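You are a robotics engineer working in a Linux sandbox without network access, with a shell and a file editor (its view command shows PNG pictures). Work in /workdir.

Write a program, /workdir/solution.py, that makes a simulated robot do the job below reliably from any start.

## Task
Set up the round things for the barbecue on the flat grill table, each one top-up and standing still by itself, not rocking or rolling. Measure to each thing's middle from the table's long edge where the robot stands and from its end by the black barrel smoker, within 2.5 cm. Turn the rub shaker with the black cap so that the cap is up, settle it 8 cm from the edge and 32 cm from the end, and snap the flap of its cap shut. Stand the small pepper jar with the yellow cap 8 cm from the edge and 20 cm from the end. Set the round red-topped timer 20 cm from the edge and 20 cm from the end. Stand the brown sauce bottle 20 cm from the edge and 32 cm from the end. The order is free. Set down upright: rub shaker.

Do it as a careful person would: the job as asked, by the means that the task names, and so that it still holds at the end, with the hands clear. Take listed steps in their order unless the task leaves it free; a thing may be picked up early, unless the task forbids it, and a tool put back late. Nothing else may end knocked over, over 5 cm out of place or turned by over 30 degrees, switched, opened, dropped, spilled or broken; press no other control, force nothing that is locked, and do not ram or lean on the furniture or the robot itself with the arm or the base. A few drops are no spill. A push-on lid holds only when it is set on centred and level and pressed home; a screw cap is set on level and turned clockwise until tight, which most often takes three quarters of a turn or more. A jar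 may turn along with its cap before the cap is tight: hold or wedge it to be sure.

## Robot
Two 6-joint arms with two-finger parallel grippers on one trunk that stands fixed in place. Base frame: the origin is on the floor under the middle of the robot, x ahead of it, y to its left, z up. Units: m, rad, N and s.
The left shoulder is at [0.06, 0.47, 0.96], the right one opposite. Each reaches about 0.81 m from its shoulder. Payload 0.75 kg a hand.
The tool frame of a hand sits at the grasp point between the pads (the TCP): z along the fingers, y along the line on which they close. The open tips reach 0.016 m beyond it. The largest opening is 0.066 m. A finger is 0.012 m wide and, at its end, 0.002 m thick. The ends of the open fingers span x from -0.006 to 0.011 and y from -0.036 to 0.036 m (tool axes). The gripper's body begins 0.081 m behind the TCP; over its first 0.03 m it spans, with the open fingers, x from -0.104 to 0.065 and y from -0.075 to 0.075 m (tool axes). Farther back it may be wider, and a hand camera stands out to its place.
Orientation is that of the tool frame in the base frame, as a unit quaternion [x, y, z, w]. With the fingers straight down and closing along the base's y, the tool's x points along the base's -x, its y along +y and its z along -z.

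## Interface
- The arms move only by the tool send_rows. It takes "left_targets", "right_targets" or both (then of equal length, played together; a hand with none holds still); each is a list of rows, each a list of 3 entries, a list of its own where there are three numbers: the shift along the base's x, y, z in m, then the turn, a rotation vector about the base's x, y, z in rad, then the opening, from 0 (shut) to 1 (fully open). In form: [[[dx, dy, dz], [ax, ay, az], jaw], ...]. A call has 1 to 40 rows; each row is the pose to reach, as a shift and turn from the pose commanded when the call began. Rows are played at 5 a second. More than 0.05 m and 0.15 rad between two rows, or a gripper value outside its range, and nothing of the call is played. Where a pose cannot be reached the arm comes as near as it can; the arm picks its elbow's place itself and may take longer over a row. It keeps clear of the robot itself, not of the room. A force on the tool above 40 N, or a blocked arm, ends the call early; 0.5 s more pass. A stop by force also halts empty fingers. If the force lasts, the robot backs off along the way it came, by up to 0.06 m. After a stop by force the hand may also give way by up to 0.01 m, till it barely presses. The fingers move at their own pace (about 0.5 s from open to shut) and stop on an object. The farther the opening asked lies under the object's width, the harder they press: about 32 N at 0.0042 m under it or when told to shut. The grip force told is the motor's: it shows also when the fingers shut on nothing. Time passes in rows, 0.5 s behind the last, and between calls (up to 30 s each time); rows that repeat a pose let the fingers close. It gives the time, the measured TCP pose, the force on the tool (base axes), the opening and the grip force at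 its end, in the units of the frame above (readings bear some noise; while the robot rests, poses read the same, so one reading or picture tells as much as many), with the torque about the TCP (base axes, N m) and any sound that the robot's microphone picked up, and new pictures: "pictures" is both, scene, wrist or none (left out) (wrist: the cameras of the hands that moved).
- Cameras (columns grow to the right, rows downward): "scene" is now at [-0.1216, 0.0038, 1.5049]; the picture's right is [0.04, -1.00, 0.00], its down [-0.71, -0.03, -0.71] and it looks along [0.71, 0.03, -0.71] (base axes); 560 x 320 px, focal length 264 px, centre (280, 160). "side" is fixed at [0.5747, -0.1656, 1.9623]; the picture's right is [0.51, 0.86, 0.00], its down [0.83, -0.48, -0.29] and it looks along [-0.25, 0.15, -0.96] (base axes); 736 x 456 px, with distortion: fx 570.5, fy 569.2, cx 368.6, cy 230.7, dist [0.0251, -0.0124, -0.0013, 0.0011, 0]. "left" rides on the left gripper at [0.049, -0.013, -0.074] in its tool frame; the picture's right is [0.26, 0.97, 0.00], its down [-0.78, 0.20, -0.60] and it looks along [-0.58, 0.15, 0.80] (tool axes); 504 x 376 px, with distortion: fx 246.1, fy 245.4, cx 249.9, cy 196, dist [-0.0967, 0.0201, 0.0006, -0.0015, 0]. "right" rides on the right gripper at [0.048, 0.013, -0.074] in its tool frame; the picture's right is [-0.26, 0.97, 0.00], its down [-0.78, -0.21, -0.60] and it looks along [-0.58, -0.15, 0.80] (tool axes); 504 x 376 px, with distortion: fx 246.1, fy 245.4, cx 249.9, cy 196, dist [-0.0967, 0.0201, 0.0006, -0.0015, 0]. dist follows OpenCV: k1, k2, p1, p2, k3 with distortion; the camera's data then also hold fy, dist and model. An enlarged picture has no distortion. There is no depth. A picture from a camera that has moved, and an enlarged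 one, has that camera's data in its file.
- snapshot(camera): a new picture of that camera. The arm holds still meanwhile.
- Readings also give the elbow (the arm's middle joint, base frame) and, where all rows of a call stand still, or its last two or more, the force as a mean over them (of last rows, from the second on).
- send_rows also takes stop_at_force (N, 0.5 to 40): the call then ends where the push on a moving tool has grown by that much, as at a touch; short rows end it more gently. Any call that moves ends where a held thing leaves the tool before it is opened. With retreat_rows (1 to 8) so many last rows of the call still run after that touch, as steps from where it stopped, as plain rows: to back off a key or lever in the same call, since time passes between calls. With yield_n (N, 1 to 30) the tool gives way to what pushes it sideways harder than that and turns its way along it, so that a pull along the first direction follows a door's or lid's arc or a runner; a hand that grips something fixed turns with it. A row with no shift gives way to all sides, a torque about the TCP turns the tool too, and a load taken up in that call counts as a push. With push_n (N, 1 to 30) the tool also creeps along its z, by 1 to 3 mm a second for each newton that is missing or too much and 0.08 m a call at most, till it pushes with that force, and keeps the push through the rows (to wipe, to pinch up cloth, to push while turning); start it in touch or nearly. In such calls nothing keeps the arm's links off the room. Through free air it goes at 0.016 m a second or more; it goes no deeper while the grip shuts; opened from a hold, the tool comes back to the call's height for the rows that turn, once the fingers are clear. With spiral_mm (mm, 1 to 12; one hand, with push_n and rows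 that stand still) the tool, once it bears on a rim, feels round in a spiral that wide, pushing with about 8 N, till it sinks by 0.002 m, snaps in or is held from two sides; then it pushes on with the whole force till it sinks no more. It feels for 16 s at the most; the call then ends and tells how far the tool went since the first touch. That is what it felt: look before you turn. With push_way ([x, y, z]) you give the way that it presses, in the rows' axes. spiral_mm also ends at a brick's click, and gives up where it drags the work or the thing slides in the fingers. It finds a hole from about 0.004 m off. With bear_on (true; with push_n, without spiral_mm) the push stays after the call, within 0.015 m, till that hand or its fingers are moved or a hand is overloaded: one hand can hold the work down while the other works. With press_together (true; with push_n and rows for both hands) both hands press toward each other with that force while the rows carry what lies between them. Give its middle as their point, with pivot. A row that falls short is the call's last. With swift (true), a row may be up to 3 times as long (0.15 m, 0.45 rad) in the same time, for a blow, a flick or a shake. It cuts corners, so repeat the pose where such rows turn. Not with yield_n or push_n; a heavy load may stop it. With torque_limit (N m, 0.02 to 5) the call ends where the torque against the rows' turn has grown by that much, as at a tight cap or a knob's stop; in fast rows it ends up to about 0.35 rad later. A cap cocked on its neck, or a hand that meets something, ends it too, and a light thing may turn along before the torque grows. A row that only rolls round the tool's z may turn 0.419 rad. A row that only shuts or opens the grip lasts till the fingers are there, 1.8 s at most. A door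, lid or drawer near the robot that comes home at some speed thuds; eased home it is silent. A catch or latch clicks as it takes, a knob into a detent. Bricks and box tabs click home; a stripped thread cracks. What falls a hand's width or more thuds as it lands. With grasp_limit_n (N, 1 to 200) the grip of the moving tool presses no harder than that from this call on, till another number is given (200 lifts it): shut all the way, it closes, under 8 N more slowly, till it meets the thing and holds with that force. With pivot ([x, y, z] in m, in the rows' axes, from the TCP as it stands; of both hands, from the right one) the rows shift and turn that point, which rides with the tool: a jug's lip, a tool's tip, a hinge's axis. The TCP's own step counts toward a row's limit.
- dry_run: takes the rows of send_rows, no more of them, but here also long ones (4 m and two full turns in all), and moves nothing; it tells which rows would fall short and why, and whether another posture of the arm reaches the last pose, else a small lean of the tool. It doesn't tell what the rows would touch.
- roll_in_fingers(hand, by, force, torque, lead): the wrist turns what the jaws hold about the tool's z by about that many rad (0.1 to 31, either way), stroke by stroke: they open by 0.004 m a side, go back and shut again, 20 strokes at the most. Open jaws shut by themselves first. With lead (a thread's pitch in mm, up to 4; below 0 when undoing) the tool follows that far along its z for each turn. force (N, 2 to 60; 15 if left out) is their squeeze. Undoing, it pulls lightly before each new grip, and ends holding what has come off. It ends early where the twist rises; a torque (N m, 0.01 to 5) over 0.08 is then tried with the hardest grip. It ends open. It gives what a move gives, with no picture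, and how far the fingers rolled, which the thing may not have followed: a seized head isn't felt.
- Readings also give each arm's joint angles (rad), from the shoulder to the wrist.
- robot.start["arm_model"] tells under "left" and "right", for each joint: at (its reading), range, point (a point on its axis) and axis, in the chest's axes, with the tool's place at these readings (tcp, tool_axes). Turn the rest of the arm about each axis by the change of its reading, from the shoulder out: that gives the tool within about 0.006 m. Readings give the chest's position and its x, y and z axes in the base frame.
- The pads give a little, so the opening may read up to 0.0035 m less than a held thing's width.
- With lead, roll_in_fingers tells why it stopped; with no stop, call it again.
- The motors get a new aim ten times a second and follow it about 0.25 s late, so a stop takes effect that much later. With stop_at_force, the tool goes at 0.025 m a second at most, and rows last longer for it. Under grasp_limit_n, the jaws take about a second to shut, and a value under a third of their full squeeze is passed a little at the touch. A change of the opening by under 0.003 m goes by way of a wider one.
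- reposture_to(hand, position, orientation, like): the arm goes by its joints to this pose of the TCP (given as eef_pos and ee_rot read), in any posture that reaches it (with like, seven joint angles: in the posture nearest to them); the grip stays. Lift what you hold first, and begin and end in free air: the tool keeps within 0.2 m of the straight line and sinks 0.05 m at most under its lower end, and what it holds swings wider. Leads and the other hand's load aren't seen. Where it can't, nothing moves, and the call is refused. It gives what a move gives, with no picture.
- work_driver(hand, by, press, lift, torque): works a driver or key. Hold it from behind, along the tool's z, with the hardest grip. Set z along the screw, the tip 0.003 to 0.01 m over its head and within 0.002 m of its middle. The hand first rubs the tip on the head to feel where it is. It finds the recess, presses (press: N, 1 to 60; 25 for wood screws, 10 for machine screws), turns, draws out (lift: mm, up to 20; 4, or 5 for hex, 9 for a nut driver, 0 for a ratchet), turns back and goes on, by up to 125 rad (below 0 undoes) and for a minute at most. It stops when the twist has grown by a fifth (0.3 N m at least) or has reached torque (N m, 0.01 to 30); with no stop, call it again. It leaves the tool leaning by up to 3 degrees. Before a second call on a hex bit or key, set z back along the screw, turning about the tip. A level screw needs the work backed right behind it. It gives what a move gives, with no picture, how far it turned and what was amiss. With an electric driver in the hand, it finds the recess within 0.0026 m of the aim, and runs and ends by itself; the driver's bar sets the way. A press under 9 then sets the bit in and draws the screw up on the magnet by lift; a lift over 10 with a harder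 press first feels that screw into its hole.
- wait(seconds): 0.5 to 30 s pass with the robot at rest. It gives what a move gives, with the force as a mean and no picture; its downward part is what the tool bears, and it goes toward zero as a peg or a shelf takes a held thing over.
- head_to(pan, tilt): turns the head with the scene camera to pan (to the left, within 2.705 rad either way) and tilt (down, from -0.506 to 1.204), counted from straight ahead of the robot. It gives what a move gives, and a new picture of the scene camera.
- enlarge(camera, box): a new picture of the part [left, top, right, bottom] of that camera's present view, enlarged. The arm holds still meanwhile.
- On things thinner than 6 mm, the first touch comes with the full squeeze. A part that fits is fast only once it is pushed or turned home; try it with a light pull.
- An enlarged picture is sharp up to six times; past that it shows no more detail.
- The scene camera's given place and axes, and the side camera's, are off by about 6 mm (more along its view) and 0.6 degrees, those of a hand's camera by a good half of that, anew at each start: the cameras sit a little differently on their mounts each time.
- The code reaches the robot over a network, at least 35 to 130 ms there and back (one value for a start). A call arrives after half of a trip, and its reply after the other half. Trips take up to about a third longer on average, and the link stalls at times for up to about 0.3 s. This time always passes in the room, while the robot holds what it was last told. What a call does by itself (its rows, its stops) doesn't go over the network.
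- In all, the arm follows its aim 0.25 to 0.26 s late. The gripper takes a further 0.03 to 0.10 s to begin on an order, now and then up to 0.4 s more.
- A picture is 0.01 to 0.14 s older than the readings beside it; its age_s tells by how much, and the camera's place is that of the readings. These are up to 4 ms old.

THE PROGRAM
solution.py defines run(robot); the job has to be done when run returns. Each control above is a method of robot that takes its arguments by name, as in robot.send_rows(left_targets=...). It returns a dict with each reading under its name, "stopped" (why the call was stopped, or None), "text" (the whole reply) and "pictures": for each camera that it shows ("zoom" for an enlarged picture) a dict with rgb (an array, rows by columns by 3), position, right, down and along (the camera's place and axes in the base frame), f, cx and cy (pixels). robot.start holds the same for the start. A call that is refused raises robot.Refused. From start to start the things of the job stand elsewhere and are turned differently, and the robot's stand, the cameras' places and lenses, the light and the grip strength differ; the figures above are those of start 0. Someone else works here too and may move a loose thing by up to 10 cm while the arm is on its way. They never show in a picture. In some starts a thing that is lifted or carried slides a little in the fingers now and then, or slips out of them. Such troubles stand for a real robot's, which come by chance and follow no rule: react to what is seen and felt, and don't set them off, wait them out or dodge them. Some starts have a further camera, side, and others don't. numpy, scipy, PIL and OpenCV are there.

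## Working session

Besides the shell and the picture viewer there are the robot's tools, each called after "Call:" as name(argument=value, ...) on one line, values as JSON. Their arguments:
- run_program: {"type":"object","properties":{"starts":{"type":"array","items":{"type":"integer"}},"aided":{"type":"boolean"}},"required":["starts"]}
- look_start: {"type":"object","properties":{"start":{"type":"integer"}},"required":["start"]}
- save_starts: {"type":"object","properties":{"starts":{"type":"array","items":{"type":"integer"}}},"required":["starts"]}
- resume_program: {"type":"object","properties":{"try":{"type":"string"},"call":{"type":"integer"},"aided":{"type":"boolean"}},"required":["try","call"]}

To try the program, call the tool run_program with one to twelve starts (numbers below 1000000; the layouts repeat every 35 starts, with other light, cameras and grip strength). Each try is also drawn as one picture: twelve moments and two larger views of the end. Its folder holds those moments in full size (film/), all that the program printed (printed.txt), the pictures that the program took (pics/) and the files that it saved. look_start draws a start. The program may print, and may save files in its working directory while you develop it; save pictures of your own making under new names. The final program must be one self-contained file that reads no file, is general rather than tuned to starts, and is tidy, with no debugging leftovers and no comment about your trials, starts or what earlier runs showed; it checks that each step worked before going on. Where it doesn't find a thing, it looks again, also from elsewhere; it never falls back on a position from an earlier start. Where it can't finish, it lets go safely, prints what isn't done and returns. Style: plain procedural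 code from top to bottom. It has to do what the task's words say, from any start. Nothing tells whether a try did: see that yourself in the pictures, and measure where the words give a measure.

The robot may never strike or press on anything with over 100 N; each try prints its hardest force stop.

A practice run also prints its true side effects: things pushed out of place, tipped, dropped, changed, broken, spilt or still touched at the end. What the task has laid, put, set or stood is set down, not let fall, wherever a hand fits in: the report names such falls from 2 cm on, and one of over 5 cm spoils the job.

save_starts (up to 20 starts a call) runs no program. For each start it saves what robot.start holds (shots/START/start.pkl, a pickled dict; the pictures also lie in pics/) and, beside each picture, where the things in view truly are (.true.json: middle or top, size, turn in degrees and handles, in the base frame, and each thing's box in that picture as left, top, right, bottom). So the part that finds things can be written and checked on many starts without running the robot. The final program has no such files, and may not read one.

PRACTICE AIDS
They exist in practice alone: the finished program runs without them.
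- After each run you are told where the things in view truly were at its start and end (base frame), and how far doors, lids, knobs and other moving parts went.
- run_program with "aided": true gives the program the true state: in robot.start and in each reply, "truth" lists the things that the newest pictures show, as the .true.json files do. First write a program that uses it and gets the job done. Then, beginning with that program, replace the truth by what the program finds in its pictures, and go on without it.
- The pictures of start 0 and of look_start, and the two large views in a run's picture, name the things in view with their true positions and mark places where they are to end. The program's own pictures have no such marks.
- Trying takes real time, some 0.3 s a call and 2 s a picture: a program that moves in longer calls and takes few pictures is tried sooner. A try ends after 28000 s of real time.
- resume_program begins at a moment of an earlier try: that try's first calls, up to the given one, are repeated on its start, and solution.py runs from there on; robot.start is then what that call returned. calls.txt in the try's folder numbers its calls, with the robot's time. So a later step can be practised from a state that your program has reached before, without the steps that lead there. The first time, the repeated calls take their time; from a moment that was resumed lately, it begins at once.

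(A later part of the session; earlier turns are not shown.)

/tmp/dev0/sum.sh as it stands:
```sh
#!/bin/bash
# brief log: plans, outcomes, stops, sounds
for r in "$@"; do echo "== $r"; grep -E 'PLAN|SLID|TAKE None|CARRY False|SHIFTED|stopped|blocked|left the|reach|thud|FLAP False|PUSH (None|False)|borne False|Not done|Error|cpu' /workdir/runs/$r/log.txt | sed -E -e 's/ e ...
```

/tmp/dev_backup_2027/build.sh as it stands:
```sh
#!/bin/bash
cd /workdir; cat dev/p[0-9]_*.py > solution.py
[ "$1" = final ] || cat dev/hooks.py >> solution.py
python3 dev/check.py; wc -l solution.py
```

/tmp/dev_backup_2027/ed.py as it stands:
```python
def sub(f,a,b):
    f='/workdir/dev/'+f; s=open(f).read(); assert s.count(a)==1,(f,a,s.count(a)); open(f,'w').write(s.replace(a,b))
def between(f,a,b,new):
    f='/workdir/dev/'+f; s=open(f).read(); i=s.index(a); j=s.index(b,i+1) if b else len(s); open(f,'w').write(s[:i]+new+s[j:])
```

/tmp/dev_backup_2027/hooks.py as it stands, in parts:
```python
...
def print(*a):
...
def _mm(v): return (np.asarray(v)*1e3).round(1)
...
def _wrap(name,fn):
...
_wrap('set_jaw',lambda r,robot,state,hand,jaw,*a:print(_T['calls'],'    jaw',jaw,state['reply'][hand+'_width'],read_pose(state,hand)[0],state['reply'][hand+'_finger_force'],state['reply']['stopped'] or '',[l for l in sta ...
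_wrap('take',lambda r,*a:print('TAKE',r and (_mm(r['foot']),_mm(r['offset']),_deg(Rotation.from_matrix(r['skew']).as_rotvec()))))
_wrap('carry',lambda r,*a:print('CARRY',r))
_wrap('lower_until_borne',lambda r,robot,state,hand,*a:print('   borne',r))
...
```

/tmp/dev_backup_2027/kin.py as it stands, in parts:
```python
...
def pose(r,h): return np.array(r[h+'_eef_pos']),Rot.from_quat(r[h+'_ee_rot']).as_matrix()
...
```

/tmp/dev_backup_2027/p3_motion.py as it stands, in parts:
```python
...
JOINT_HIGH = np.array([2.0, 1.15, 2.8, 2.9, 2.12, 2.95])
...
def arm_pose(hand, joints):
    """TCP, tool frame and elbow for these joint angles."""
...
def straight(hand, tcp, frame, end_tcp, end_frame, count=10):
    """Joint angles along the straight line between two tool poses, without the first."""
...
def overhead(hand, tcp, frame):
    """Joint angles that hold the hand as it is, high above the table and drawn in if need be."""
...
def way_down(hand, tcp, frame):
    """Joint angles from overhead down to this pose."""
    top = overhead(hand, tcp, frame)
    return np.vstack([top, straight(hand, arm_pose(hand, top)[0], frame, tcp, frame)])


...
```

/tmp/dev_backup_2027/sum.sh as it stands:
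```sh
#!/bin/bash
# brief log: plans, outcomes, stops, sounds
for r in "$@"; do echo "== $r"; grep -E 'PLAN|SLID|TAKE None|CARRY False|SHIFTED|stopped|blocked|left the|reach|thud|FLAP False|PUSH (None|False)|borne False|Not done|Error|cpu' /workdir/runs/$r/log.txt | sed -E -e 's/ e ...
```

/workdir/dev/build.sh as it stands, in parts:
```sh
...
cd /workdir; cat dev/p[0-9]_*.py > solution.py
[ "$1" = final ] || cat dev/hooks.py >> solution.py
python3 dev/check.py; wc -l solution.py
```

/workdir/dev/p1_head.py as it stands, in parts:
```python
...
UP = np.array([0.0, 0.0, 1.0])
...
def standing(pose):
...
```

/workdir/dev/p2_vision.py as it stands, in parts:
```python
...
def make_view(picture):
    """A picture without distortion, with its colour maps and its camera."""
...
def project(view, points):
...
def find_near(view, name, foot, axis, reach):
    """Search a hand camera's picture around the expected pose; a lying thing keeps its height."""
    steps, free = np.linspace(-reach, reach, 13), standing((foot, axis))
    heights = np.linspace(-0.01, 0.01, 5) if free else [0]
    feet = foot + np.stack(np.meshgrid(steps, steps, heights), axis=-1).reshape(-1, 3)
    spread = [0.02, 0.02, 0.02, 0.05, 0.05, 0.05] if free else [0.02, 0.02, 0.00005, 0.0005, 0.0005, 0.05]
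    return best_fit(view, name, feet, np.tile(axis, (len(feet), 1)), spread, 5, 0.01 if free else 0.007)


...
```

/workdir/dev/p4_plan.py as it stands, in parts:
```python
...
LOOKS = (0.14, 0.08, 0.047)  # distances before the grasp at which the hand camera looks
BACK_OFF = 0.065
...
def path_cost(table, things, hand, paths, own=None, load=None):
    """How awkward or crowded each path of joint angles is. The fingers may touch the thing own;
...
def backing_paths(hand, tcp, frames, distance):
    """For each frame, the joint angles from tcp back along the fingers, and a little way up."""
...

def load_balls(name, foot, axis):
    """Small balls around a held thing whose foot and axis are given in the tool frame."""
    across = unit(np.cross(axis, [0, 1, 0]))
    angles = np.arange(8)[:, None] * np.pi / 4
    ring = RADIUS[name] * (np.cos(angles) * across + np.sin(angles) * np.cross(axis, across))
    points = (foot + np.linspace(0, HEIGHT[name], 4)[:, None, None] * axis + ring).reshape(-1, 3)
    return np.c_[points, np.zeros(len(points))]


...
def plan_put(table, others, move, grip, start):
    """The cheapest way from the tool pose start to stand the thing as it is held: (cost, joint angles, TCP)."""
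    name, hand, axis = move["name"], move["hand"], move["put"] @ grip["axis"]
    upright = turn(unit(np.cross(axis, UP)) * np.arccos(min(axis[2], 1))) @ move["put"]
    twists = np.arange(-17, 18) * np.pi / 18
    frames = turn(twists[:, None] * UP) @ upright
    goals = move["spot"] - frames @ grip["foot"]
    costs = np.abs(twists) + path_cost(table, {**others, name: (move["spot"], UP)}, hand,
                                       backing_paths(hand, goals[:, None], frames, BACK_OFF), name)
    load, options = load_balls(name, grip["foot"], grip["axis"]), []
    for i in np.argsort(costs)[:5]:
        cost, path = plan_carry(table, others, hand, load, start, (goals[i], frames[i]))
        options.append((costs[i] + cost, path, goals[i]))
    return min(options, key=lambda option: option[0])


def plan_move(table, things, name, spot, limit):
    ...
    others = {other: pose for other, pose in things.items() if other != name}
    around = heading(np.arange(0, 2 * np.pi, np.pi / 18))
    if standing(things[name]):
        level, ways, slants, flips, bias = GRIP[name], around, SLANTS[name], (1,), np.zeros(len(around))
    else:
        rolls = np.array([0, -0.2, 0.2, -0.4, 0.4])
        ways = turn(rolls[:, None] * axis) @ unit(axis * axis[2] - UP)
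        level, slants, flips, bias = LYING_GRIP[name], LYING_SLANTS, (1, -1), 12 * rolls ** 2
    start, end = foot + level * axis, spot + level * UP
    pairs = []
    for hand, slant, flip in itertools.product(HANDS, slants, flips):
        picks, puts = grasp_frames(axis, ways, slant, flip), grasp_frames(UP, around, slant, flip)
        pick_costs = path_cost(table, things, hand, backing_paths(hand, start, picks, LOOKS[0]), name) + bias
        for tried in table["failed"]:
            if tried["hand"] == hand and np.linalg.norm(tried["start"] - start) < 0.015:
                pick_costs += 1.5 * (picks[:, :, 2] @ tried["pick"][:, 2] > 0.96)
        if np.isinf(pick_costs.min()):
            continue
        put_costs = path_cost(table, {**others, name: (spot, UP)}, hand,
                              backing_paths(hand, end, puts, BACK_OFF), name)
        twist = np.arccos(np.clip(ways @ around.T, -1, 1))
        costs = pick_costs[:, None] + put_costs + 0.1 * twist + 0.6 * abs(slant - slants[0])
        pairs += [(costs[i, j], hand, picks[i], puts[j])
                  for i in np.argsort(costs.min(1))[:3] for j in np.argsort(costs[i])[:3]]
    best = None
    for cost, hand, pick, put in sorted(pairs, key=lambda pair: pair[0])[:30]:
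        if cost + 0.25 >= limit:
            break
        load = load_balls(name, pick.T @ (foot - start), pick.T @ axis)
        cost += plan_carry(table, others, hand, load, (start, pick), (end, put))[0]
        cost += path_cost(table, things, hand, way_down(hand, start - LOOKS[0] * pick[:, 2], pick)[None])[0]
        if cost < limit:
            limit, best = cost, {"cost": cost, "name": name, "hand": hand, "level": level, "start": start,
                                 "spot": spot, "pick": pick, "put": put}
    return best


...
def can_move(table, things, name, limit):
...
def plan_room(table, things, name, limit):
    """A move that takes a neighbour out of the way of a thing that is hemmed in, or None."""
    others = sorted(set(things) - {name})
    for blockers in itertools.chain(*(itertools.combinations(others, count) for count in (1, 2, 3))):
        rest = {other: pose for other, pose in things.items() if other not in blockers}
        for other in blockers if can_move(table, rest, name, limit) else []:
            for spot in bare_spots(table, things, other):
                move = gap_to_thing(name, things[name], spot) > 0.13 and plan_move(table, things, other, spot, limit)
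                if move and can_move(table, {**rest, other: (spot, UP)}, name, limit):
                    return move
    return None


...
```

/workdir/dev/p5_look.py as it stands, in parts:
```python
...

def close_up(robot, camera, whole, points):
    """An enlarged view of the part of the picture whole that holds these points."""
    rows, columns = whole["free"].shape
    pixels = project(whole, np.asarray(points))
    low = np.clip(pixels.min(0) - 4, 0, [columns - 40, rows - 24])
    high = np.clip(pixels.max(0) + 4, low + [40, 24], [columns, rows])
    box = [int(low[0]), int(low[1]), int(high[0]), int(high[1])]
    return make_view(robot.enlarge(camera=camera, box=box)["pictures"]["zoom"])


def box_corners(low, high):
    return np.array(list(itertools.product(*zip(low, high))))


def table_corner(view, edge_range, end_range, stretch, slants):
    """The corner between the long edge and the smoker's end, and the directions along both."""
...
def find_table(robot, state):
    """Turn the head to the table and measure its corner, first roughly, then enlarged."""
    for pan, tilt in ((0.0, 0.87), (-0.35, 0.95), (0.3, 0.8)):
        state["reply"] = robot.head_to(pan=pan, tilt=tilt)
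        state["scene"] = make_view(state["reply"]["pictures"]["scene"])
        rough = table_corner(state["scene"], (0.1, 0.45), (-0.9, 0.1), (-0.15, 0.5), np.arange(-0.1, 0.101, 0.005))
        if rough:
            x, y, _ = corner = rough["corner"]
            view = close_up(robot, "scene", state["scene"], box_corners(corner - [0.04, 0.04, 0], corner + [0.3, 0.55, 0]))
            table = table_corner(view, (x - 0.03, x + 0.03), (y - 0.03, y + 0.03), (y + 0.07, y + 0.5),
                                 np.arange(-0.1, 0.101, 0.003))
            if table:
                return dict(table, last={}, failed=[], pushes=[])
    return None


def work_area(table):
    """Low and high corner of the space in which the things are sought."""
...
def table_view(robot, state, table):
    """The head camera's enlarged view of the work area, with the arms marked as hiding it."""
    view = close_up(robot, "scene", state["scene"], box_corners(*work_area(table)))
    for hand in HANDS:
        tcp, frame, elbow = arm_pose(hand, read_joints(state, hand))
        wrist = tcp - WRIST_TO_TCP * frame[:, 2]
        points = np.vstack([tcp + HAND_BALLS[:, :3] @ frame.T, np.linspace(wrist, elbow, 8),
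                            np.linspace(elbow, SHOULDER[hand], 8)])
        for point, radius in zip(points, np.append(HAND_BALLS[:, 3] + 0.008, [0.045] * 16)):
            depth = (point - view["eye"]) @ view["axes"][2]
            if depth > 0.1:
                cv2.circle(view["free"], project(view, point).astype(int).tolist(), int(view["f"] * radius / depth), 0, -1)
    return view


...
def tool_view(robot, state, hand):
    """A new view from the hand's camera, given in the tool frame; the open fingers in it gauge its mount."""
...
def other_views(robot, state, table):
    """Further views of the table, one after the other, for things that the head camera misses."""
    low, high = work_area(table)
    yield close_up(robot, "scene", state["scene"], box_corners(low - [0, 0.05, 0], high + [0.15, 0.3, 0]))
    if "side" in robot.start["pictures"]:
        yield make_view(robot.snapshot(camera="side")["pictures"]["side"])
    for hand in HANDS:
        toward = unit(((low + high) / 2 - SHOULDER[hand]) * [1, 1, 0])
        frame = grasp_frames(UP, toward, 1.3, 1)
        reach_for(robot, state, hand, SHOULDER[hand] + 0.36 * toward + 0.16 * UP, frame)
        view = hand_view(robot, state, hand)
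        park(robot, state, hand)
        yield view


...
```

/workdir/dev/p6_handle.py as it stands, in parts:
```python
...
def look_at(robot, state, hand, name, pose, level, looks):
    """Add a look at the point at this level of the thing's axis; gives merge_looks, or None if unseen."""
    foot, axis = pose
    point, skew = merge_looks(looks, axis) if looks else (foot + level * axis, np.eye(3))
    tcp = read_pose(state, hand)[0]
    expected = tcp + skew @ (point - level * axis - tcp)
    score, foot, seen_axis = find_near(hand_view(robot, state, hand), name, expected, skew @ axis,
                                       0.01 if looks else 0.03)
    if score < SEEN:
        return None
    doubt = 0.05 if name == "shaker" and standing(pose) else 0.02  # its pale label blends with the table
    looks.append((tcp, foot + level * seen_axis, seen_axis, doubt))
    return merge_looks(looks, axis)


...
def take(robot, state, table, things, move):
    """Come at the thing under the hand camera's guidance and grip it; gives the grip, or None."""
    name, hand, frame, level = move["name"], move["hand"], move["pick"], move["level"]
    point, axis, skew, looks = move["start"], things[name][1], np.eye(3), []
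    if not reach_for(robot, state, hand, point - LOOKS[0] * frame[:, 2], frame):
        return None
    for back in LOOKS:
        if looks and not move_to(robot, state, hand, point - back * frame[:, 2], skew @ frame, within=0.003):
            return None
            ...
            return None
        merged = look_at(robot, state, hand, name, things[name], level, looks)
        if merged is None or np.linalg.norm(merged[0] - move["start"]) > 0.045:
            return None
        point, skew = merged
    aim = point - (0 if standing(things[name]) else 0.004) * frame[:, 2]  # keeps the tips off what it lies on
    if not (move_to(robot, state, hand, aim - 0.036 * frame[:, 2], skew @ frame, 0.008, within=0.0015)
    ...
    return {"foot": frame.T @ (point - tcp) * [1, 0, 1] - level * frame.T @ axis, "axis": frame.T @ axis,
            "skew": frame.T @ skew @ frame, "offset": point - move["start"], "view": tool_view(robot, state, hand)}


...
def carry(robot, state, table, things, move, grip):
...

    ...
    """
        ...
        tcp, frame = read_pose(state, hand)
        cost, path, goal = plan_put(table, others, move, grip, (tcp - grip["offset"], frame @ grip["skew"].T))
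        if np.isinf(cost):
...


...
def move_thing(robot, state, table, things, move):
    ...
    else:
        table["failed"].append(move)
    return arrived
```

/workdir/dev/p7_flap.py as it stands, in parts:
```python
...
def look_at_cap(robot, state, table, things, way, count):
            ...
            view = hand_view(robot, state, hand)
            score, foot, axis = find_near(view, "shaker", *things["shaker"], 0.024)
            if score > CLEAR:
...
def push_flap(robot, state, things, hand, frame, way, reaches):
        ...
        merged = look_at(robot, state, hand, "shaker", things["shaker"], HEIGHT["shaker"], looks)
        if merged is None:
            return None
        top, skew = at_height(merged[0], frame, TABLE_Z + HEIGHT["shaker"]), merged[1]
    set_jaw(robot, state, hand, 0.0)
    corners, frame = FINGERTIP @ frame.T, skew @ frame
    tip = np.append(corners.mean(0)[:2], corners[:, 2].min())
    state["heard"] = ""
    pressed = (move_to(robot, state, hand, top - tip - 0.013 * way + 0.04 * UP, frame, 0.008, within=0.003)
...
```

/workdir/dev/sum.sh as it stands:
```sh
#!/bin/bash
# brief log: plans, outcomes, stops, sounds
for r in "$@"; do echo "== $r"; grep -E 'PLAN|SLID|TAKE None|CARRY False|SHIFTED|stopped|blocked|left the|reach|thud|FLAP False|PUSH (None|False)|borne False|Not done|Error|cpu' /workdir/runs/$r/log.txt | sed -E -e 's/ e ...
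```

```bash
cd /workdir/dev; python3 - <<'E'
from ed import *
sub('p5_look.py','''    return make_view(robot.enlarge(camera=camera, box=box)["pictures"]["zoom"])
''','''    return dict(make_view(robot.enlarge(camera="scene", box=box)["pictures"]["zoom"]), eye=whole["eye"])
''')
sub('p5_look.py','''def close_up(robot, camera, whole, points):
    """An enlarged view of the part of the picture whole that holds these points."""
    rows, columns = whole["free"].shape
    pixels = project(whole, np.asarray(points))
''','''def close_up(robot, whole, low, high):
    """An enlarged view of the part of the head camera's view whole that holds the box from low to high."""
    rows, columns = whole["free"].shape
    pixels = project(whole, np.array(list(itertools.product(*zip(low, high)))))
''')
sub('p5_look.py','''    low = np.clip(pixels.min(0) - 4, 0, [columns - 40, rows - 24])
    high = np.clip(pixels.max(0) + 4, low + [40, 24], [columns, rows])
    box = [int(low[0]), int(low[1]), int(high[0]), int(high[1])]
''','''    first = np.clip(pixels.min(0) - 4, 0, [columns - 40, rows - 24])
    last = np.clip(pixels.max(0) + 4, first + [40, 24], [columns, rows])
    box = [int(first[0]), int(first[1]), int(last[0]), int(last[1])]
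''')
sub('p5_look.py','''def box_corners(low, high):
    return np.array(list(itertools.product(*zip(low, high))))


''','')
sub('p5_look.py','''close_up(robot, "scene", state["scene"], box_corners(corner - [0.04, 0.04, 0], corner + [0.3, 0.55, 0]))''','''close_up(robot, state["scene"], corner - [0.04, 0.04, 0], corner + [0.3, 0.55, 0])''')
sub('p5_look.py','''close_up(robot, "scene", state["scene"], box_corners(*work_area(table)))''','''close_up(robot, state["scene"], *work_area(table))''')
sub('p5_look.py','''close_up(robot, "scene", state["scene"], box_corners(low - [0, 0.05, 0], high + [0.15, 0.3, 0]))''','''close_up(robot, state["scene"], low - [0, 0.05, 0], high + [0.15, 0.3, 0])''')
sub('p5_look.py','''last={}, failed=[], pushes=[])
    return None
''','''last={}, failed=[], pushes=[], sightings=0)
    return None


def reconcile(state, table, offset):
    """A hand has found a thing this far from where the head camera has it: move the camera's place,
    and all that it has measured, so that they agree with the hands on average."""
    table["sightings"] += 1
    shift = offset * [1, 1, 0] / (table["sightings"] + 0.5)
    state["scene"]["eye"] = state["scene"]["eye"] + shift
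    table["corner"] = table["corner"] + shift
    table["last"] = {name: (foot + shift, axis) for name, (foot, axis) in table["last"].items()}
    table["failed"] = [dict(move, start=move["start"] + shift) for move in table["failed"]]
''')
sub('p2_vision.py','''    steps, free = np.linspace(-reach, reach, 13), standing((foot, axis))''','''    steps, free = np.linspace(-reach, reach, 13 if reach < 0.03 else 17), standing((foot, axis))''')
sub('p6_handle.py','''0.01 if looks else 0.03)''','''0.01 if looks else 0.04)''')
sub('p6_handle.py','''        if merged is None or np.linalg.norm(merged[0] - move["start"]) > 0.045:
            return None
        point, skew = merged
''','''        if merged is None:
            return None
        point, skew = merged
        move["offset"] = point - move["start"]
        if np.linalg.norm(move["offset"]) > (0.045 if table["sightings"] or len(looks) > 1 else 0.022):
            return None  # the plan no longer holds
''')
sub('p6_handle.py','''            "skew": frame.T @ skew @ frame, "offset": point - move["start"], "view": tool_view(robot, state, hand)}''','''            "skew": frame.T @ skew @ frame, "view": tool_view(robot, state, hand)}''')
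s=open('p6_handle.py').read().replace('grip["offset"]','move["offset"]'); open('p6_handle.py','w').write(s)
sub('p6_handle.py','''    else:
        table["failed"].append(move)
    return arrived''','''    elif table["sightings"] or "offset" not in move:
        table["failed"].append(move)
    if "offset" in move:
        reconcile(state, table, move["offset"])
    return arrived''')
sub('p7_flap.py','''*things["shaker"], 0.024)''','''*things["shaker"], 0.03)''')
sub('p3_motion.py','''    """Joint angles from overhead down to this pose."""
    top = overhead(hand, tcp, frame)
    return np.vstack([top, straight(hand, arm_pose(hand, top)[0], frame, tcp, frame)])
''','''    """Joint angles from overhead down to this pose; on the way the wrist bends no farther than it can."""
    top = overhead(hand, tcp, frame)
    path = np.vstack([top, straight(hand, arm_pose(hand, top)[0], frame, tcp, frame)])
    path[:-1, 4] = np.minimum(path[:-1, 4], JOINT_HIGH[4] - 0.01)
    return path
''')
sub('p4_plan.py','''    goals = move["spot"] - frames @ grip["foot"]
    costs = np.abs(twists) + path_cost(table, {**others, name: (move["spot"], UP)}, hand,
                                       backing_paths(hand, goals[:, None], frames, BACK_OFF), name)
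''','''    goals, placed = move["spot"] - frames @ grip["foot"], {**others, name: (move["spot"], UP)}
    costs = np.abs(twists) + path_cost(table, placed, hand, backing_paths(hand, goals[:, None], frames, BACK_OFF), name)
''')
sub('p4_plan.py','''        options.append((costs[i] + cost, path, goals[i]))''','''        cost += min(overhead_cost(table, placed, hand, goals[i], frames[i], BACK_OFF, name), 20)
        options.append((costs[i] + cost, path, goals[i]))''')
sub('p4_plan.py','''        cost += path_cost(table, things, hand, way_down(hand, start - LOOKS[0] * pick[:, 2], pick)[None])[0]
''','''        cost += overhead_cost(table, things, hand, start, pick, LOOKS[0])
        cost += overhead_cost(table, placed, hand, end, put, BACK_OFF, name) / 2
''')
sub('p4_plan.py','''        put_costs = path_cost(table, {**others, name: (spot, UP)}, hand,
                              backing_paths(hand, end, puts, BACK_OFF), name)
''','''        put_costs = path_cost(table, placed, hand, backing_paths(hand, end, puts, BACK_OFF), name)
''')
sub('p4_plan.py','''    start, end = foot + level * axis, spot + level * UP
''','''    start, end, placed = foot + level * axis, spot + level * UP, {**others, name: (spot, UP)}
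''')
sub('p4_plan.py','''def load_balls(''','''def overhead_cost(table, things, hand, tcp, frame, distance, own=None):
    """The cost of the way between overhead and the pose that lies distance back from tcp."""
    return path_cost(table, things, hand, way_down(hand, tcp - distance * frame[:, 2], frame)[None], own)[0]


def load_balls(''')
sub('hooks.py','''_mm(r['offset'])''','''_mm(a[-1]['offset'])''')
sub('hooks.py','''_wrap('carry',''','''_wrap('reconcile',lambda r,state,table,o:print('RECON',_mm(o),table['corner']))
_wrap('carry',''')
E
grep -n 'box_corners\|close_up' *.py | grep -v '^p5' ; cat t27.py; cat t29.py | head -40
```

```text
collect.py:6:    out.append(('head',close_up(robot,'scene',state['scene'],box_corners(top-.06,top+.06)),things['shaker']))
collect.py:18:            px=project(v,box_corners(t-.035,t+.035)); box=[int(x) for x in (*np.maximum(px.min(0),0),*np.minimum(px.max(0),[504,376]))]
from ds import *
def sim(table,things,tag):
  out=[]; t=time.time()
  for i in range(9):
    names=[n for n in things if misplacement(table,n,things[n])>.012]
    m=plan_next(table,things,names)
    if not m: break
    aside=np.linalg.norm(m['spot']-place_of(table,m['name']))>.01
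    out.append('%s%s%s %.1f'%(m['name'][0],m['hand'][0],'*'*int(aside),m['cost'])); things[m['name']]=(m['spot'],UP)
  print(tag,' | '.join(out),'LEFT %s'%names if names else '','%.0fs'%(time.time()-t),flush=True)
def scenes(pat):
  for run,k,v,a,r,T in surveys(pat):
    if k>1: continue
    l=[x for x in open('runs/'+run+'/log.txt') if x.startswith('TABLE')][0]
    table=eval(l[6:].replace('array','np.array')); table.update(last={},failed=[])
    if len(r)<4: continue
    map_clutter(table,v,r); yield run,table,dict(r)
if __name__=='__main__':
  rng=np.random.default_rng(int(sys.argv[3]))
  for run,table,things in scenes(sys.argv[1]):
    if sys.argv[2]=='0': sim(table,dict(things),run); continue
    for j in range(int(sys.argv[2])):
      th=dict(things); n=['jar','timer','bottle'][rng.integers(3)]
      while True:
        f=things[n][0]+heading(np.array(rng.uniform(0,6.3)))*rng.uniform(.04,.1)
        if is_free(th,n,f,.015) and gap_to_clutter(table,f)>RADIUS[n]+.005 and min(np.linalg.norm((f-SHOULDER[h])[:2]) for h in HANDS)<{'jar':.72,'timer':.69,'bottle':.77}[n]: break
      th[n]=(f,UP); sim(table,th,'%s %s %s'%(run,n,f[:2].round(2)))
from t27 import *
for run,table,things in scenes('runs/019_start19'):
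    sim(table,dict(things),run)
    th=dict(things); th['jar']=(np.array([.51,.02,.8]),UP); sim(table,th,'jar moved')
for run,table,things in scenes('runs/021_start2[013]'): sim(table,dict(things),run)
```

```bash
cd /workdir; export OMP_NUM_THREADS=1 OPENBLAS_NUM_THREADS=1; (timeout 500 python3 dev/t27.py 'runs/02[17]_*' 0 0 > /tmp/a.txt 2>&1 &) ; timeout 500 python3 dev/t27.py 'runs/022_*' 0 0 > /tmp/b.txt 2>&1; sleep 45; cat /tmp/a.txt /tmp/b.txt
```

```text
021_start10 tr 0.5 | jr 0.6 | bl 0.5 | sl 3.2  12s
021_start11 tl 0.9 | jl 0.5 | sl 3.9 | bl 0.5  19s
021_start20 tr 0.6 | jr 0.6 | br 0.8 | sl 3.7  21s
021_start21 jr 0.4 | tr 3.9 | sl 3.0 | bl 1.1  10s
021_start22 tl 1.6 | jl 0.4 | bl 1.8 | sl 3.1  17s
021_start23 jr 0.4 | tr 4.0 | sl 3.0 | bl 0.9  14s
021_start24 tr 1.2 | jr 0.5 | sl 3.1 | bl 0.8  20s
027_start106 tr 4.8 | jr 1.6 | bl 0.5 | sl 3.9  14s
027_start122 jr 0.4 | tr 4.8 | bl 6.7 | sl 3.2  8s
027_start40 jr 0.4 | tr 4.8 | sl 3.0 | bl 0.7  13s
027_start49 tl 0.4 | jl 1.1 | bl 0.4 | sl 3.2  10s
022_start35 tl 0.8 | jl 0.5 | sl 3.2 | bl 0.9  21s
022_start36 tr 4.7 | jr 1.1 | bl 0.3 | sl 4.5  15s
022_start37 tr 1.2 | jr 0.6 | sl 3.0 | bl 0.7  15s
022_start44 tr 4.0 | jr 0.6 | sl 3.3 | bl 1.2  17s
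022_start45 tr 0.5 | jr 0.6 | bl 0.5 | sl 3.2  12s
022_start47 tl 1.0 | jl 0.6 | bl 1.2 | sl 3.5  15s
022_start51 tr 0.8 | sr 3.3 | jr 0.7 | br 0.9  25s
022_start52 jr 0.4 | tr 6.3 | bl 4.6 | sl 3.4  9s
022_start53 tr 5.2 | jr 2.1 | bl 0.7 | sl 4.3  17s
022_start54 bl* 0.5 | bl* 0.3 | bl* 0.3 | bl* 0.3 | bl* 0.3 | bl* 0.3 | bl* 0.3 | bl* 0.3 | bl* 0.3 LEFT ['jar', 'timer', 'shaker', 'bottle'] 52s
```

```bash
cd /workdir/dev; python3 - <<'E'
from ed import *
sub('p4_plan.py','''    others = sorted(set(things) - {name})
    for blockers in itertools.chain(*(itertools.combinations(others, count) for count in (1, 2, 3))):
        rest = {other: pose for other, pose in things.items() if other not in blockers}
        for other in blockers if can_move(table, rest, name, limit) else []:
            for spot''','''    others, enough = sorted(set(things) - {name}), []
    for blockers in itertools.chain(*(itertools.combinations(others, count) for count in (1, 2, 3))):
        rest = {other: pose for other, pose in things.items() if other not in blockers}
        if any(fewer < set(blockers) for fewer in enough) or not can_move(table, rest, name, limit):
            continue
        enough.append(set(blockers))
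        for other in blockers:
            for spot''')
E
cd ..; export OMP_NUM_THREADS=1 OPENBLAS_NUM_THREADS=1; timeout 500 python3 dev/t27.py 'runs/022_start54' 0 0; dev/build.sh; python3 -m pyflakes solution.py 2>/dev/null | head
```

```text
022_start54 bl* 0.8 | tl* 9.9 | jl* 5.0 | bl 0.3 | tr 0.5 | jl 0.7 | sl 4.3  109s
1531 solution.py
```

Call:
run_program(starts=[83,54,121,86], aided=true)

```text
start 83: the program ran to its end; ended at 507 s after 277 calls; force stops 0; side effects: none; picture: runs/028_start83/film.png
truly, at the start (base frame, m): barbecue rub shaker middle [0.366, 0.144, 0.834], turned -89.0 degrees; grill table front top [0.33, 0.435, 0.8], turned -90.0 degrees; shaker flap middle [0.284, 0.143, 0.84], turned to 62.0 degrees (shut 0.0, open 130.0); spice jar middle [0.586, -0.054, 0.85], turned -139.0 degrees; kitchen timer middle [0.472, -0.091, 0.817], turned 78.0 degrees; barbecue sauce bottle middle [0.654, 0.08, 0.893], turned -138.0 degrees
truly, at the end (base frame, m): barbecue rub shaker middle [0.279, -0.111, 0.865], turned 38.0 degrees; grill table front top [0.33, 0.435, 0.8], turned -90.0 degrees; shaker flap middle [0.29, -0.107, 0.936], turned to -0.0 degrees (shut 0.0, open 130.0); spice jar middle [0.283, -0.228, 0.85], turned -107.0 degrees; kitchen timer middle [0.39, -0.234, 0.817], turned 78.0 degrees; barbecue sauce bottle middle [0.401, -0.116, 0.893], turned -177.0 degrees; lid middle [0.283, -0.228, 0.894], turned -107.0 degrees; dial middle [0.39, -0.234, 0.848], turned to 0.0 degrees (shut 0.0, open 355.0); sauce flip lid middle [0.401, -0.115, 0.991], turned to -0.0 degrees (shut 0.0, open 150.0); black sifter cap middle [0.279, -0.111, 0.925], turned 38.0 degrees
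truly, parts that move: shaker flap turns from 0 (shut) to 130 (open) degrees: 62 at the start, 0 to 62 on the way, -0 at the end; dial turns from 0 (shut) to 355 (open) degrees: 0 at the start, 0 to 0 on the way, 0 at the end; sauce flip lid turns from 0 (shut) to 150 (open) degrees: -0 at the start, -0 to -0 on the way, -0 at the end
All four things stand on their places, flap shut.

start 54: the program ran to its end; ended at 643 s after 317 calls; force stops 5, the hardest at 40 N; side effects: none; picture: runs/028_start54/film.png
truly, at the start (base frame, m): barbecue rub shaker middle [0.416, 0.294, 0.834], turned -89.0 degrees; grill table front top [0.38, 0.585, 0.8], turned -90.0 degrees; shaker flap middle [0.334, 0.293, 0.84], turned to 62.0 degrees (shut 0.0, open 130.0); spice jar middle [0.528, 0.067, 0.85], turned -3.0 degrees; kitchen timer middle [0.623, 0.121, 0.817], turned -21.0 degrees; barbecue sauce bottle middle [0.608, 0.216, 0.893], turned -148.0 degrees; sauce flip lid middle [0.608, 0.216, 0.991], turned to -0.0 degrees (shut 0.0, open 150.0); black sifter cap middle [0.357, 0.296, 0.834], turned -89.0 degrees; lid middle [0.528, 0.067, 0.894], turned -3.0 degrees; dinner plate middle [0.41, 0.26, 0.812], turned -90.0 degrees
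truly, at the end (base frame, m): barbecue rub shaker middle [0.325, 0.054, 0.865], turned 76.0 degrees; grill table front top [0.38, 0.585, 0.8], turned -90.0 degrees; shaker flap middle [0.332, 0.065, 0.936], turned to -0.0 degrees (shut 0.0, open 130.0); spice jar middle [0.325, -0.076, 0.85], turned 40.0 degrees; kitchen timer middle [0.447, -0.076, 0.817], turned -28.0 degrees; barbecue sauce bottle middle [0.45, 0.044, 0.893], turned -158.0 degrees; dinner plate middle [0.41, 0.26, 0.812], turned -90.0 degrees
truly, parts that move: shaker flap turns from 0 (shut) to 130 (open) degrees: 62 at the start, -0 to 62 on the way, -0 at the end; sauce flip lid turns from 0 (shut) to 150 (open) degrees: -0 at the start, -0 to -0 on the way, -0 at the end; dial turns from 0 (shut) to 355 (open) degrees: 0 at the start, 0 to 0 on the way, 0 at the end
All four things stand on their places, flap shut.

start 121: the program ran to its end; ended at 319 s after 171 calls; force stops 0; side effects: none; picture: runs/028_start121/film.png
truly, at the start (base frame, m): barbecue rub shaker middle [0.366, -0.056, 0.834], turned -89.0 degrees; grill table front top [0.33, 0.235, 0.8], turned -90.0 degrees; shaker flap middle [0.284, -0.057, 0.84], turned to 62.0 degrees (shut 0.0, open 130.0); spice jar middle [0.587, -0.284, 0.85], turned -119.0 degrees; kitchen timer middle [0.577, -0.175, 0.817], turned -73.0 degrees; barbecue sauce bottle middle [0.69, -0.16, 0.893], turned -122.0 degrees; lid middle [0.587, -0.284, 0.894], turned -119.0 degrees; black sifter cap middle [0.307, -0.055, 0.834], turned -89.0 degrees; dinner plate middle [0.36, -0.09, 0.812], turned -90.0 degrees
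truly, at the end (base frame, m): barbecue rub shaker middle [0.275, -0.31, 0.865], turned -92.0 degrees; grill table front top [0.33, 0.235, 0.8], turned -90.0 degrees; shaker flap middle [0.271, -0.321, 0.936], turned to -0.0 degrees (shut 0.0, open 130.0); spice jar middle [0.288, -0.429, 0.85], turned -68.0 degrees; kitchen timer middle [0.403, -0.427, 0.817], turned -73.0 degrees; barbecue sauce bottle middle [0.405, -0.306, 0.893], turned -71.0 degrees; sauce flip lid middle [0.404, -0.306, 0.991], turned to -0.0 degrees (shut 0.0, open 150.0); lid middle [0.288, -0.429, 0.894], turned -68.0 degrees; black sifter cap middle [0.275, -0.31, 0.925], turned -92.0 degrees; dial middle [0.403, -0.427, 0.848], turned to 0.0 degrees (shut 0.0, open 355.0); tongs middle [0.518, -0.486, 0.815], turned -90.0 degrees; bacon wrapper middle [0.596, 0.398, 0.818], its own corners [[0.437, 0.44, 0.823], [0.479, 0.268, 0.8], [0.775, 0.365, 0.822], [0.632, 0.496, 0.87]], 99% lying open
truly, parts that move: shaker flap turns from 0 (shut) to 130 (open) degrees: 62 at the start, 0 to 62 on the way, -0 at the end; dial turns from 0 (shut) to 355 (open) degrees: 0 at the start, 0 to 0 on the way, 0 at the end; sauce flip lid turns from 0 (shut) to 150 (open) degrees: -0 at the start, -0 to -0 on the way, -0 at the end
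All four things stand on their places, flap shut.

start 86: the program ran to its end; ended at 392 s after 205 calls; force stops 0; side effects: none; picture: runs/028_start86/film.png
truly, at the start (base frame, m): barbecue rub shaker middle [0.366, -0.056, 0.834], turned -89.0 degrees; grill table front top [0.33, 0.235, 0.8], turned -90.0 degrees; shaker flap middle [0.284, -0.057, 0.84], turned to 62.0 degrees (shut 0.0, open 130.0); spice jar middle [0.587, -0.284, 0.85], turned -119.0 degrees; kitchen timer middle [0.577, -0.175, 0.817], turned -73.0 degrees; barbecue sauce bottle middle [0.69, -0.16, 0.893], turned -122.0 degrees; lid middle [0.587, -0.284, 0.894], turned -119.0 degrees; black sifter cap middle [0.307, -0.055, 0.834], turned -89.0 degrees
truly, at the end (base frame, m): barbecue rub shaker middle [0.277, -0.31, 0.865], turned -76.0 degrees; grill table front top [0.33, 0.235, 0.8], turned -90.0 degrees; shaker flap middle [0.276, -0.322, 0.936], turned to -0.0 degrees (shut 0.0, open 130.0); spice jar middle [0.285, -0.432, 0.85], turned -61.0 degrees; kitchen timer middle [0.414, -0.423, 0.817], turned -72.0 degrees; barbecue sauce bottle middle [0.415, -0.303, 0.893], turned -71.0 degrees; sauce flip lid middle [0.415, -0.303, 0.991], turned to -0.0 degrees (shut 0.0, open 150.0); lid middle [0.285, -0.432, 0.894], turned -61.0 degrees; black sifter cap middle [0.277, -0.31, 0.925], turned -76.0 degrees; dial middle [0.414, -0.423, 0.848], turned to 0.0 degrees (shut 0.0, open 355.0); tongs middle [0.518, -0.486, 0.815], turned -90.0 degrees; bacon wrapper middle [0.596, 0.398, 0.818], its own corners [[0.437, 0.44, 0.823], [0.479, 0.268, 0.8], [0.775, 0.365, 0.822], [0.632, 0.496, 0.87]], 99% lying open
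truly, parts that move: shaker flap turns from 0 (shut) to 130 (open) degrees: 62 at the start, 0 to 62 on the way, -0 at the end; dial turns from 0 (shut) to 355 (open) degrees: 0 at the start, 0 to 0 on the way, 0 at the end; sauce flip lid turns from 0 (shut) to 150 (open) degrees: -0 at the start, -0 to -0 on the way, -0 at the end
All four things stand on their places, flap shut.
```

```bash
cd /workdir; W=150 dev/sum.sh 028_start83 028_start54 028_start121 028_start86; grep -h -E 'RECON|SURVEY' runs/028_start83/log.txt runs/028_start54/log.txt | sed -e 's/np.//g' -e 's/True_//g' | cut -c1-170
```

```text
== 028_start83
PLAN timer/r c0.6 sl0.80 az-20>-20 [ 0.4111 -0.2237 0.8 ]
PLAN jar/r c1.2 sl0.70 az50>80 [ 0.2858 -0.2306 0.8 ]
PLAN jar/r c0.4 sl1.00 az140>140 [ 0.2777 -0.2274 0.8 ]
PLAN shaker/l c2.8 sl0.40 az-26>-120 [ 0.2788 -0.109 0.8 ]
PLAN bottle/l c1.0 sl0.20 az-50>-90 [ 0.3983 -0.114 0.8 ]
PLAN bottle/r c0.4 sl0.65 az120>120 [ 0.3934 -0.1159 0.8 ]
PLAN shaker/r c0.5 sl0.70 az-30>-30 [ 0.2737 -0.114 0.8 ]
cpu 52
== 028_start54
PLAN bottle/l c0.6 sl0.80 az-30>-50 [ 0.3661 -0.0148 0.8 ]
TAKE None
PLAN bottle/l c0.6 sl0.80 az-30>-50 [ 0.3906 -0.0131 0.8 ]
PLAN timer/l c12.0 sl0.68 az-70>-50 [ 0.3435 -0.1783 0.8 ]
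64 mv l [0.6342 0.1186 1.0454] F [-28.0, 10.0, -11.0] w 0.0605 STOP row 5 40 N 
65 mv l [0.6337 0.1194 1.0441] F [-32.7, 12.1, -10.8] w 0.0605 STOP row 7 40 N 
66 mv l [0.6325 0.1211 1.035 ] F [-31.2, 11.3, -10.2] w 0.0605 STOP row 8 40 N 
CARRY False
68 mv l [0.6321 0.1216 1.0299] F [-24.3, 8.3, -9.2] w 0.0605 STOP row 5 40 N 
71 mv l [0.6324 0.1191 1.0254] F [4.3, -2.5, 0.7] w 0.0605 STOP row 5 40 N 
 SOUND ['heard: thud']
76 jaw 1.0 0.0659 [0.6319 0.1225 1.0314] 0.1 ['heard: thud']
PLAN timer/l c16.1 sl0.80 az-50>-50 [ 0.3455 -0.1802 0.8 ]
PLAN jar/l c2.3 sl1.00 az-50>-10 [ 0.3449 -0.0711 0.8 ]
PLAN bottle/l c0.5 sl0.80 az-60>-50 [0.4627 0.0501 0.8 ]
PLAN jar/l c0.3 sl0.85 az-50>-50 [ 0.3431 -0.0724 0.8 ]
PLAN timer/r c1.5 sl1.25 az50>40 [ 0.4613 -0.0711 0.8 ]
PLAN shaker/l c4.1 sl0.40 az-28>-80 [0.3381 0.046 0.8 ]
cpu 171
== 028_start121
PLAN timer/r c0.8 sl0.95 az-20>-20 [ 0.3911 -0.428 0.8 ]
PLAN shaker/r c3.9 sl0.40 az-1>100 [ 0.2778 -0.3069 0.8 ]
PLAN jar/r c0.6 sl1.00 az80>130 [ 0.2763 -0.4258 0.8 ]
PLAN bottle/r c0.7 sl0.50 az40>90 [ 0.3992 -0.3061 0.8 ]
cpu 48
== 028_start86
PLAN timer/r c0.9 sl0.95 az-20>-20 [ 0.4043 -0.4159 0.8 ]
PLAN shaker/r c4.1 sl0.40 az-1>110 [ 0.2867 -0.3029 0.8 ]
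PLAN jar/r c0.6 sl1.00 az80>130 [ 0.2856 -0.4214 0.8 ]
PLAN bottle/r c0.7 sl0.65 az30>80 [ 0.4067 -0.3015 0.8 ]
PLAN jar/r c0.4 sl0.85 az80>90 [ 0.2918 -0.4251 0.8 ]
cpu 49
3 SURVEY {'bottle': ([271.3, 195.4], ), 'jar': ([320.8, 176.2], ), 'timer': ([80.1, 141.0], ), 'shaker': ([155.3, 258.5], False_)}
RECON [ -8.  -12.3   1.4] [ 0.2036 -0.4297  0.8   ]
34 SURVEY {'bottle': ([270.8, 195.3], ), 'jar': ([320.9, 176.2], ), 'timer': ([-5.9, -4.2], ), 'shaker': ([155.4, 258.4], False_)}
RECON [-20.    7.9  -7.9] [ 0.1955 -0.4265  0.8   ]
66 SURVEY {'bottle': ([270.9, 195.1], ), 'jar': ([-10.1, -5.1], ), 'timer': ([-5.8, -4.2], ), 'shaker': ([155.4, 258.4], False_)}
RECON [-1.1 -5.6 -5. ] [ 0.1952 -0.4281  0.8   ]
98 SURVEY {'bottle': ([270.8, 195.2], ), 'jar': ([3.6, 0.8], ), 'timer': ([-5.7, -4.1], ), 'shaker': ([155.2, 258.5], False_)}
RECON [ -1.8 -16.4   0.3] [ 0.1948 -0.4318  0.8   ]
134 SURVEY {'bottle': ([271.1, 195.3], ), 'jar': ([3.5, 0.8], ), 'timer': ([-5.6, -4.2], ), 'shaker': ([7.3, -10.0], )}
RECON [-27.  -10.4  -3.8] [ 0.1899 -0.4337  0.8   ]
166 SURVEY {'bottle': ([-13.6, -7.7], ), 'jar': ([3.6, 0.8], ), 'timer': ([-5.6, -4.3], ), 'shaker': ([7.3, -9.9], )}
RECON [ 1.7  4.  -6.3] [ 0.1902 -0.4331  0.8   ]
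199 SURVEY {'bottle': ([5.4, -5.3], ), 'jar': ([3.5, 0.8], ), 'timer': ([-5.6, -4.2], ), 'shaker': ([7.4, -9.9], )}
RECON [19.4  0.4  3.4] [ 0.1928 -0.433   0.8   ]
231 SURVEY {'bottle': ([5.8, -5.2], ), 'jar': ([3.5, 0.8], ), 'timer': ([-5.6, -4.2], ), 'shaker': ([-1.9, -1.1], )}
277 SURVEY {'bottle': ([5.7, -5.1], ), 'jar': ([3.5, 0.8], ), 'timer': ([-5.6, -4.3], ), 'shaker': ([-1.3, -0.2], )}
4 SURVEY {'bottle': ([141.0, 165.4], ), 'jar': ([186.9, 142.3], ), 'timer': ([158.7, 194.7], ), 'shaker': ([148.2, 247.9], False_)}
RECON [36.6  2.5  2. ] [ 0.2596 -0.2702  0.8   ]
9 SURVEY {'bottle': ([140.9, 165.4], ), 'jar': ([186.9, 142.3], ), 'timer': ([158.8, 194.6], ), 'shaker': ([148.2, 247.9], False_)}
RECON [13.3  1.6  4. ] [ 0.265  -0.2696  0.8   ]
42 SURVEY {'bottle': ([-50.4, -60.1], ), 'jar': ([187.0, 142.4], ), 'timer': ([158.7, 194.7], ), 'shaker': ([148.3, 247.9], False_)}
RECON [ 7.  -6.4  3.4] [ 0.267  -0.2714  0.8   ]
79 SURVEY {'bottle': ([-50.4, -60.1], ), 'jar': ([187.0, 142.4], ), 'timer': ([166.0, 196.7], ), 'shaker': ([148.2, 247.9], False_)}
RECON [ 5.1 -3.9  2.7] [ 0.2681 -0.2723  0.8   ]
116 SURVEY {'bottle': ([-50.4, -60.1], ), 'jar': ([187.0, 142.4], ), 'timer': ([-93.8, -101.9], ), 'shaker': ([148.1, 247.8], False_)}
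RECON [-1.5 -4.1  1.8] [ 0.2678 -0.2731  0.8   ]
150 SURVEY {'bottle': ([-50.4, -60.4], ), 'jar': ([21.5, 3.8], ), 'timer': ([-93.9, -102.0], ), 'shaker': ([148.3, 247.9], False_)}
RECON [-9.6 -4.   4.8] [ 0.2663 -0.2737  0.8   ]
183 SURVEY {'bottle': ([-5.9, -2.8], ), 'jar': ([21.5, 3.5], ), 'timer': ([-93.8, -101.9], ), 'shaker': ([148.2, 247.9], False_)}
RECON [-13.5  -4.7   2. ] [ 0.2645 -0.2743  0.8   ]
212 SURVEY {'bottle': ([-6.0, -2.8], ), 'jar': ([-5.9, -0.4], ), 'timer': ([-93.8, -102.0], ), 'shaker': ([148.2, 247.9], False_)}
RECON [-11.4  -8.1  -0.7] [ 0.2632 -0.2753  0.8   ]
244 SURVEY {'bottle': ([-5.9, -2.8], ), 'jar': ([-5.8, -0.4], ), 'timer': ([-6.1, 0.2], ), 'shaker': ([148.2, 247.9], False_)}
RECON [-8.7 -3.5 -0.6] [ 0.2623 -0.2756  0.8   ]
277 SURVEY {'bottle': ([-6.5, -2.6], ), 'jar': ([-5.8, -0.4], ), 'timer': ([-6.1, 0.2], ), 'shaker': ([-4.6, 7.9], )}
317 SURVEY {'bottle': ([-6.5, -2.7], ), 'jar': ([-5.8, -0.4], ), 'timer': ([-6.1, 0.2], ), 'shaker': ([-4.4, 7.3], )}
```

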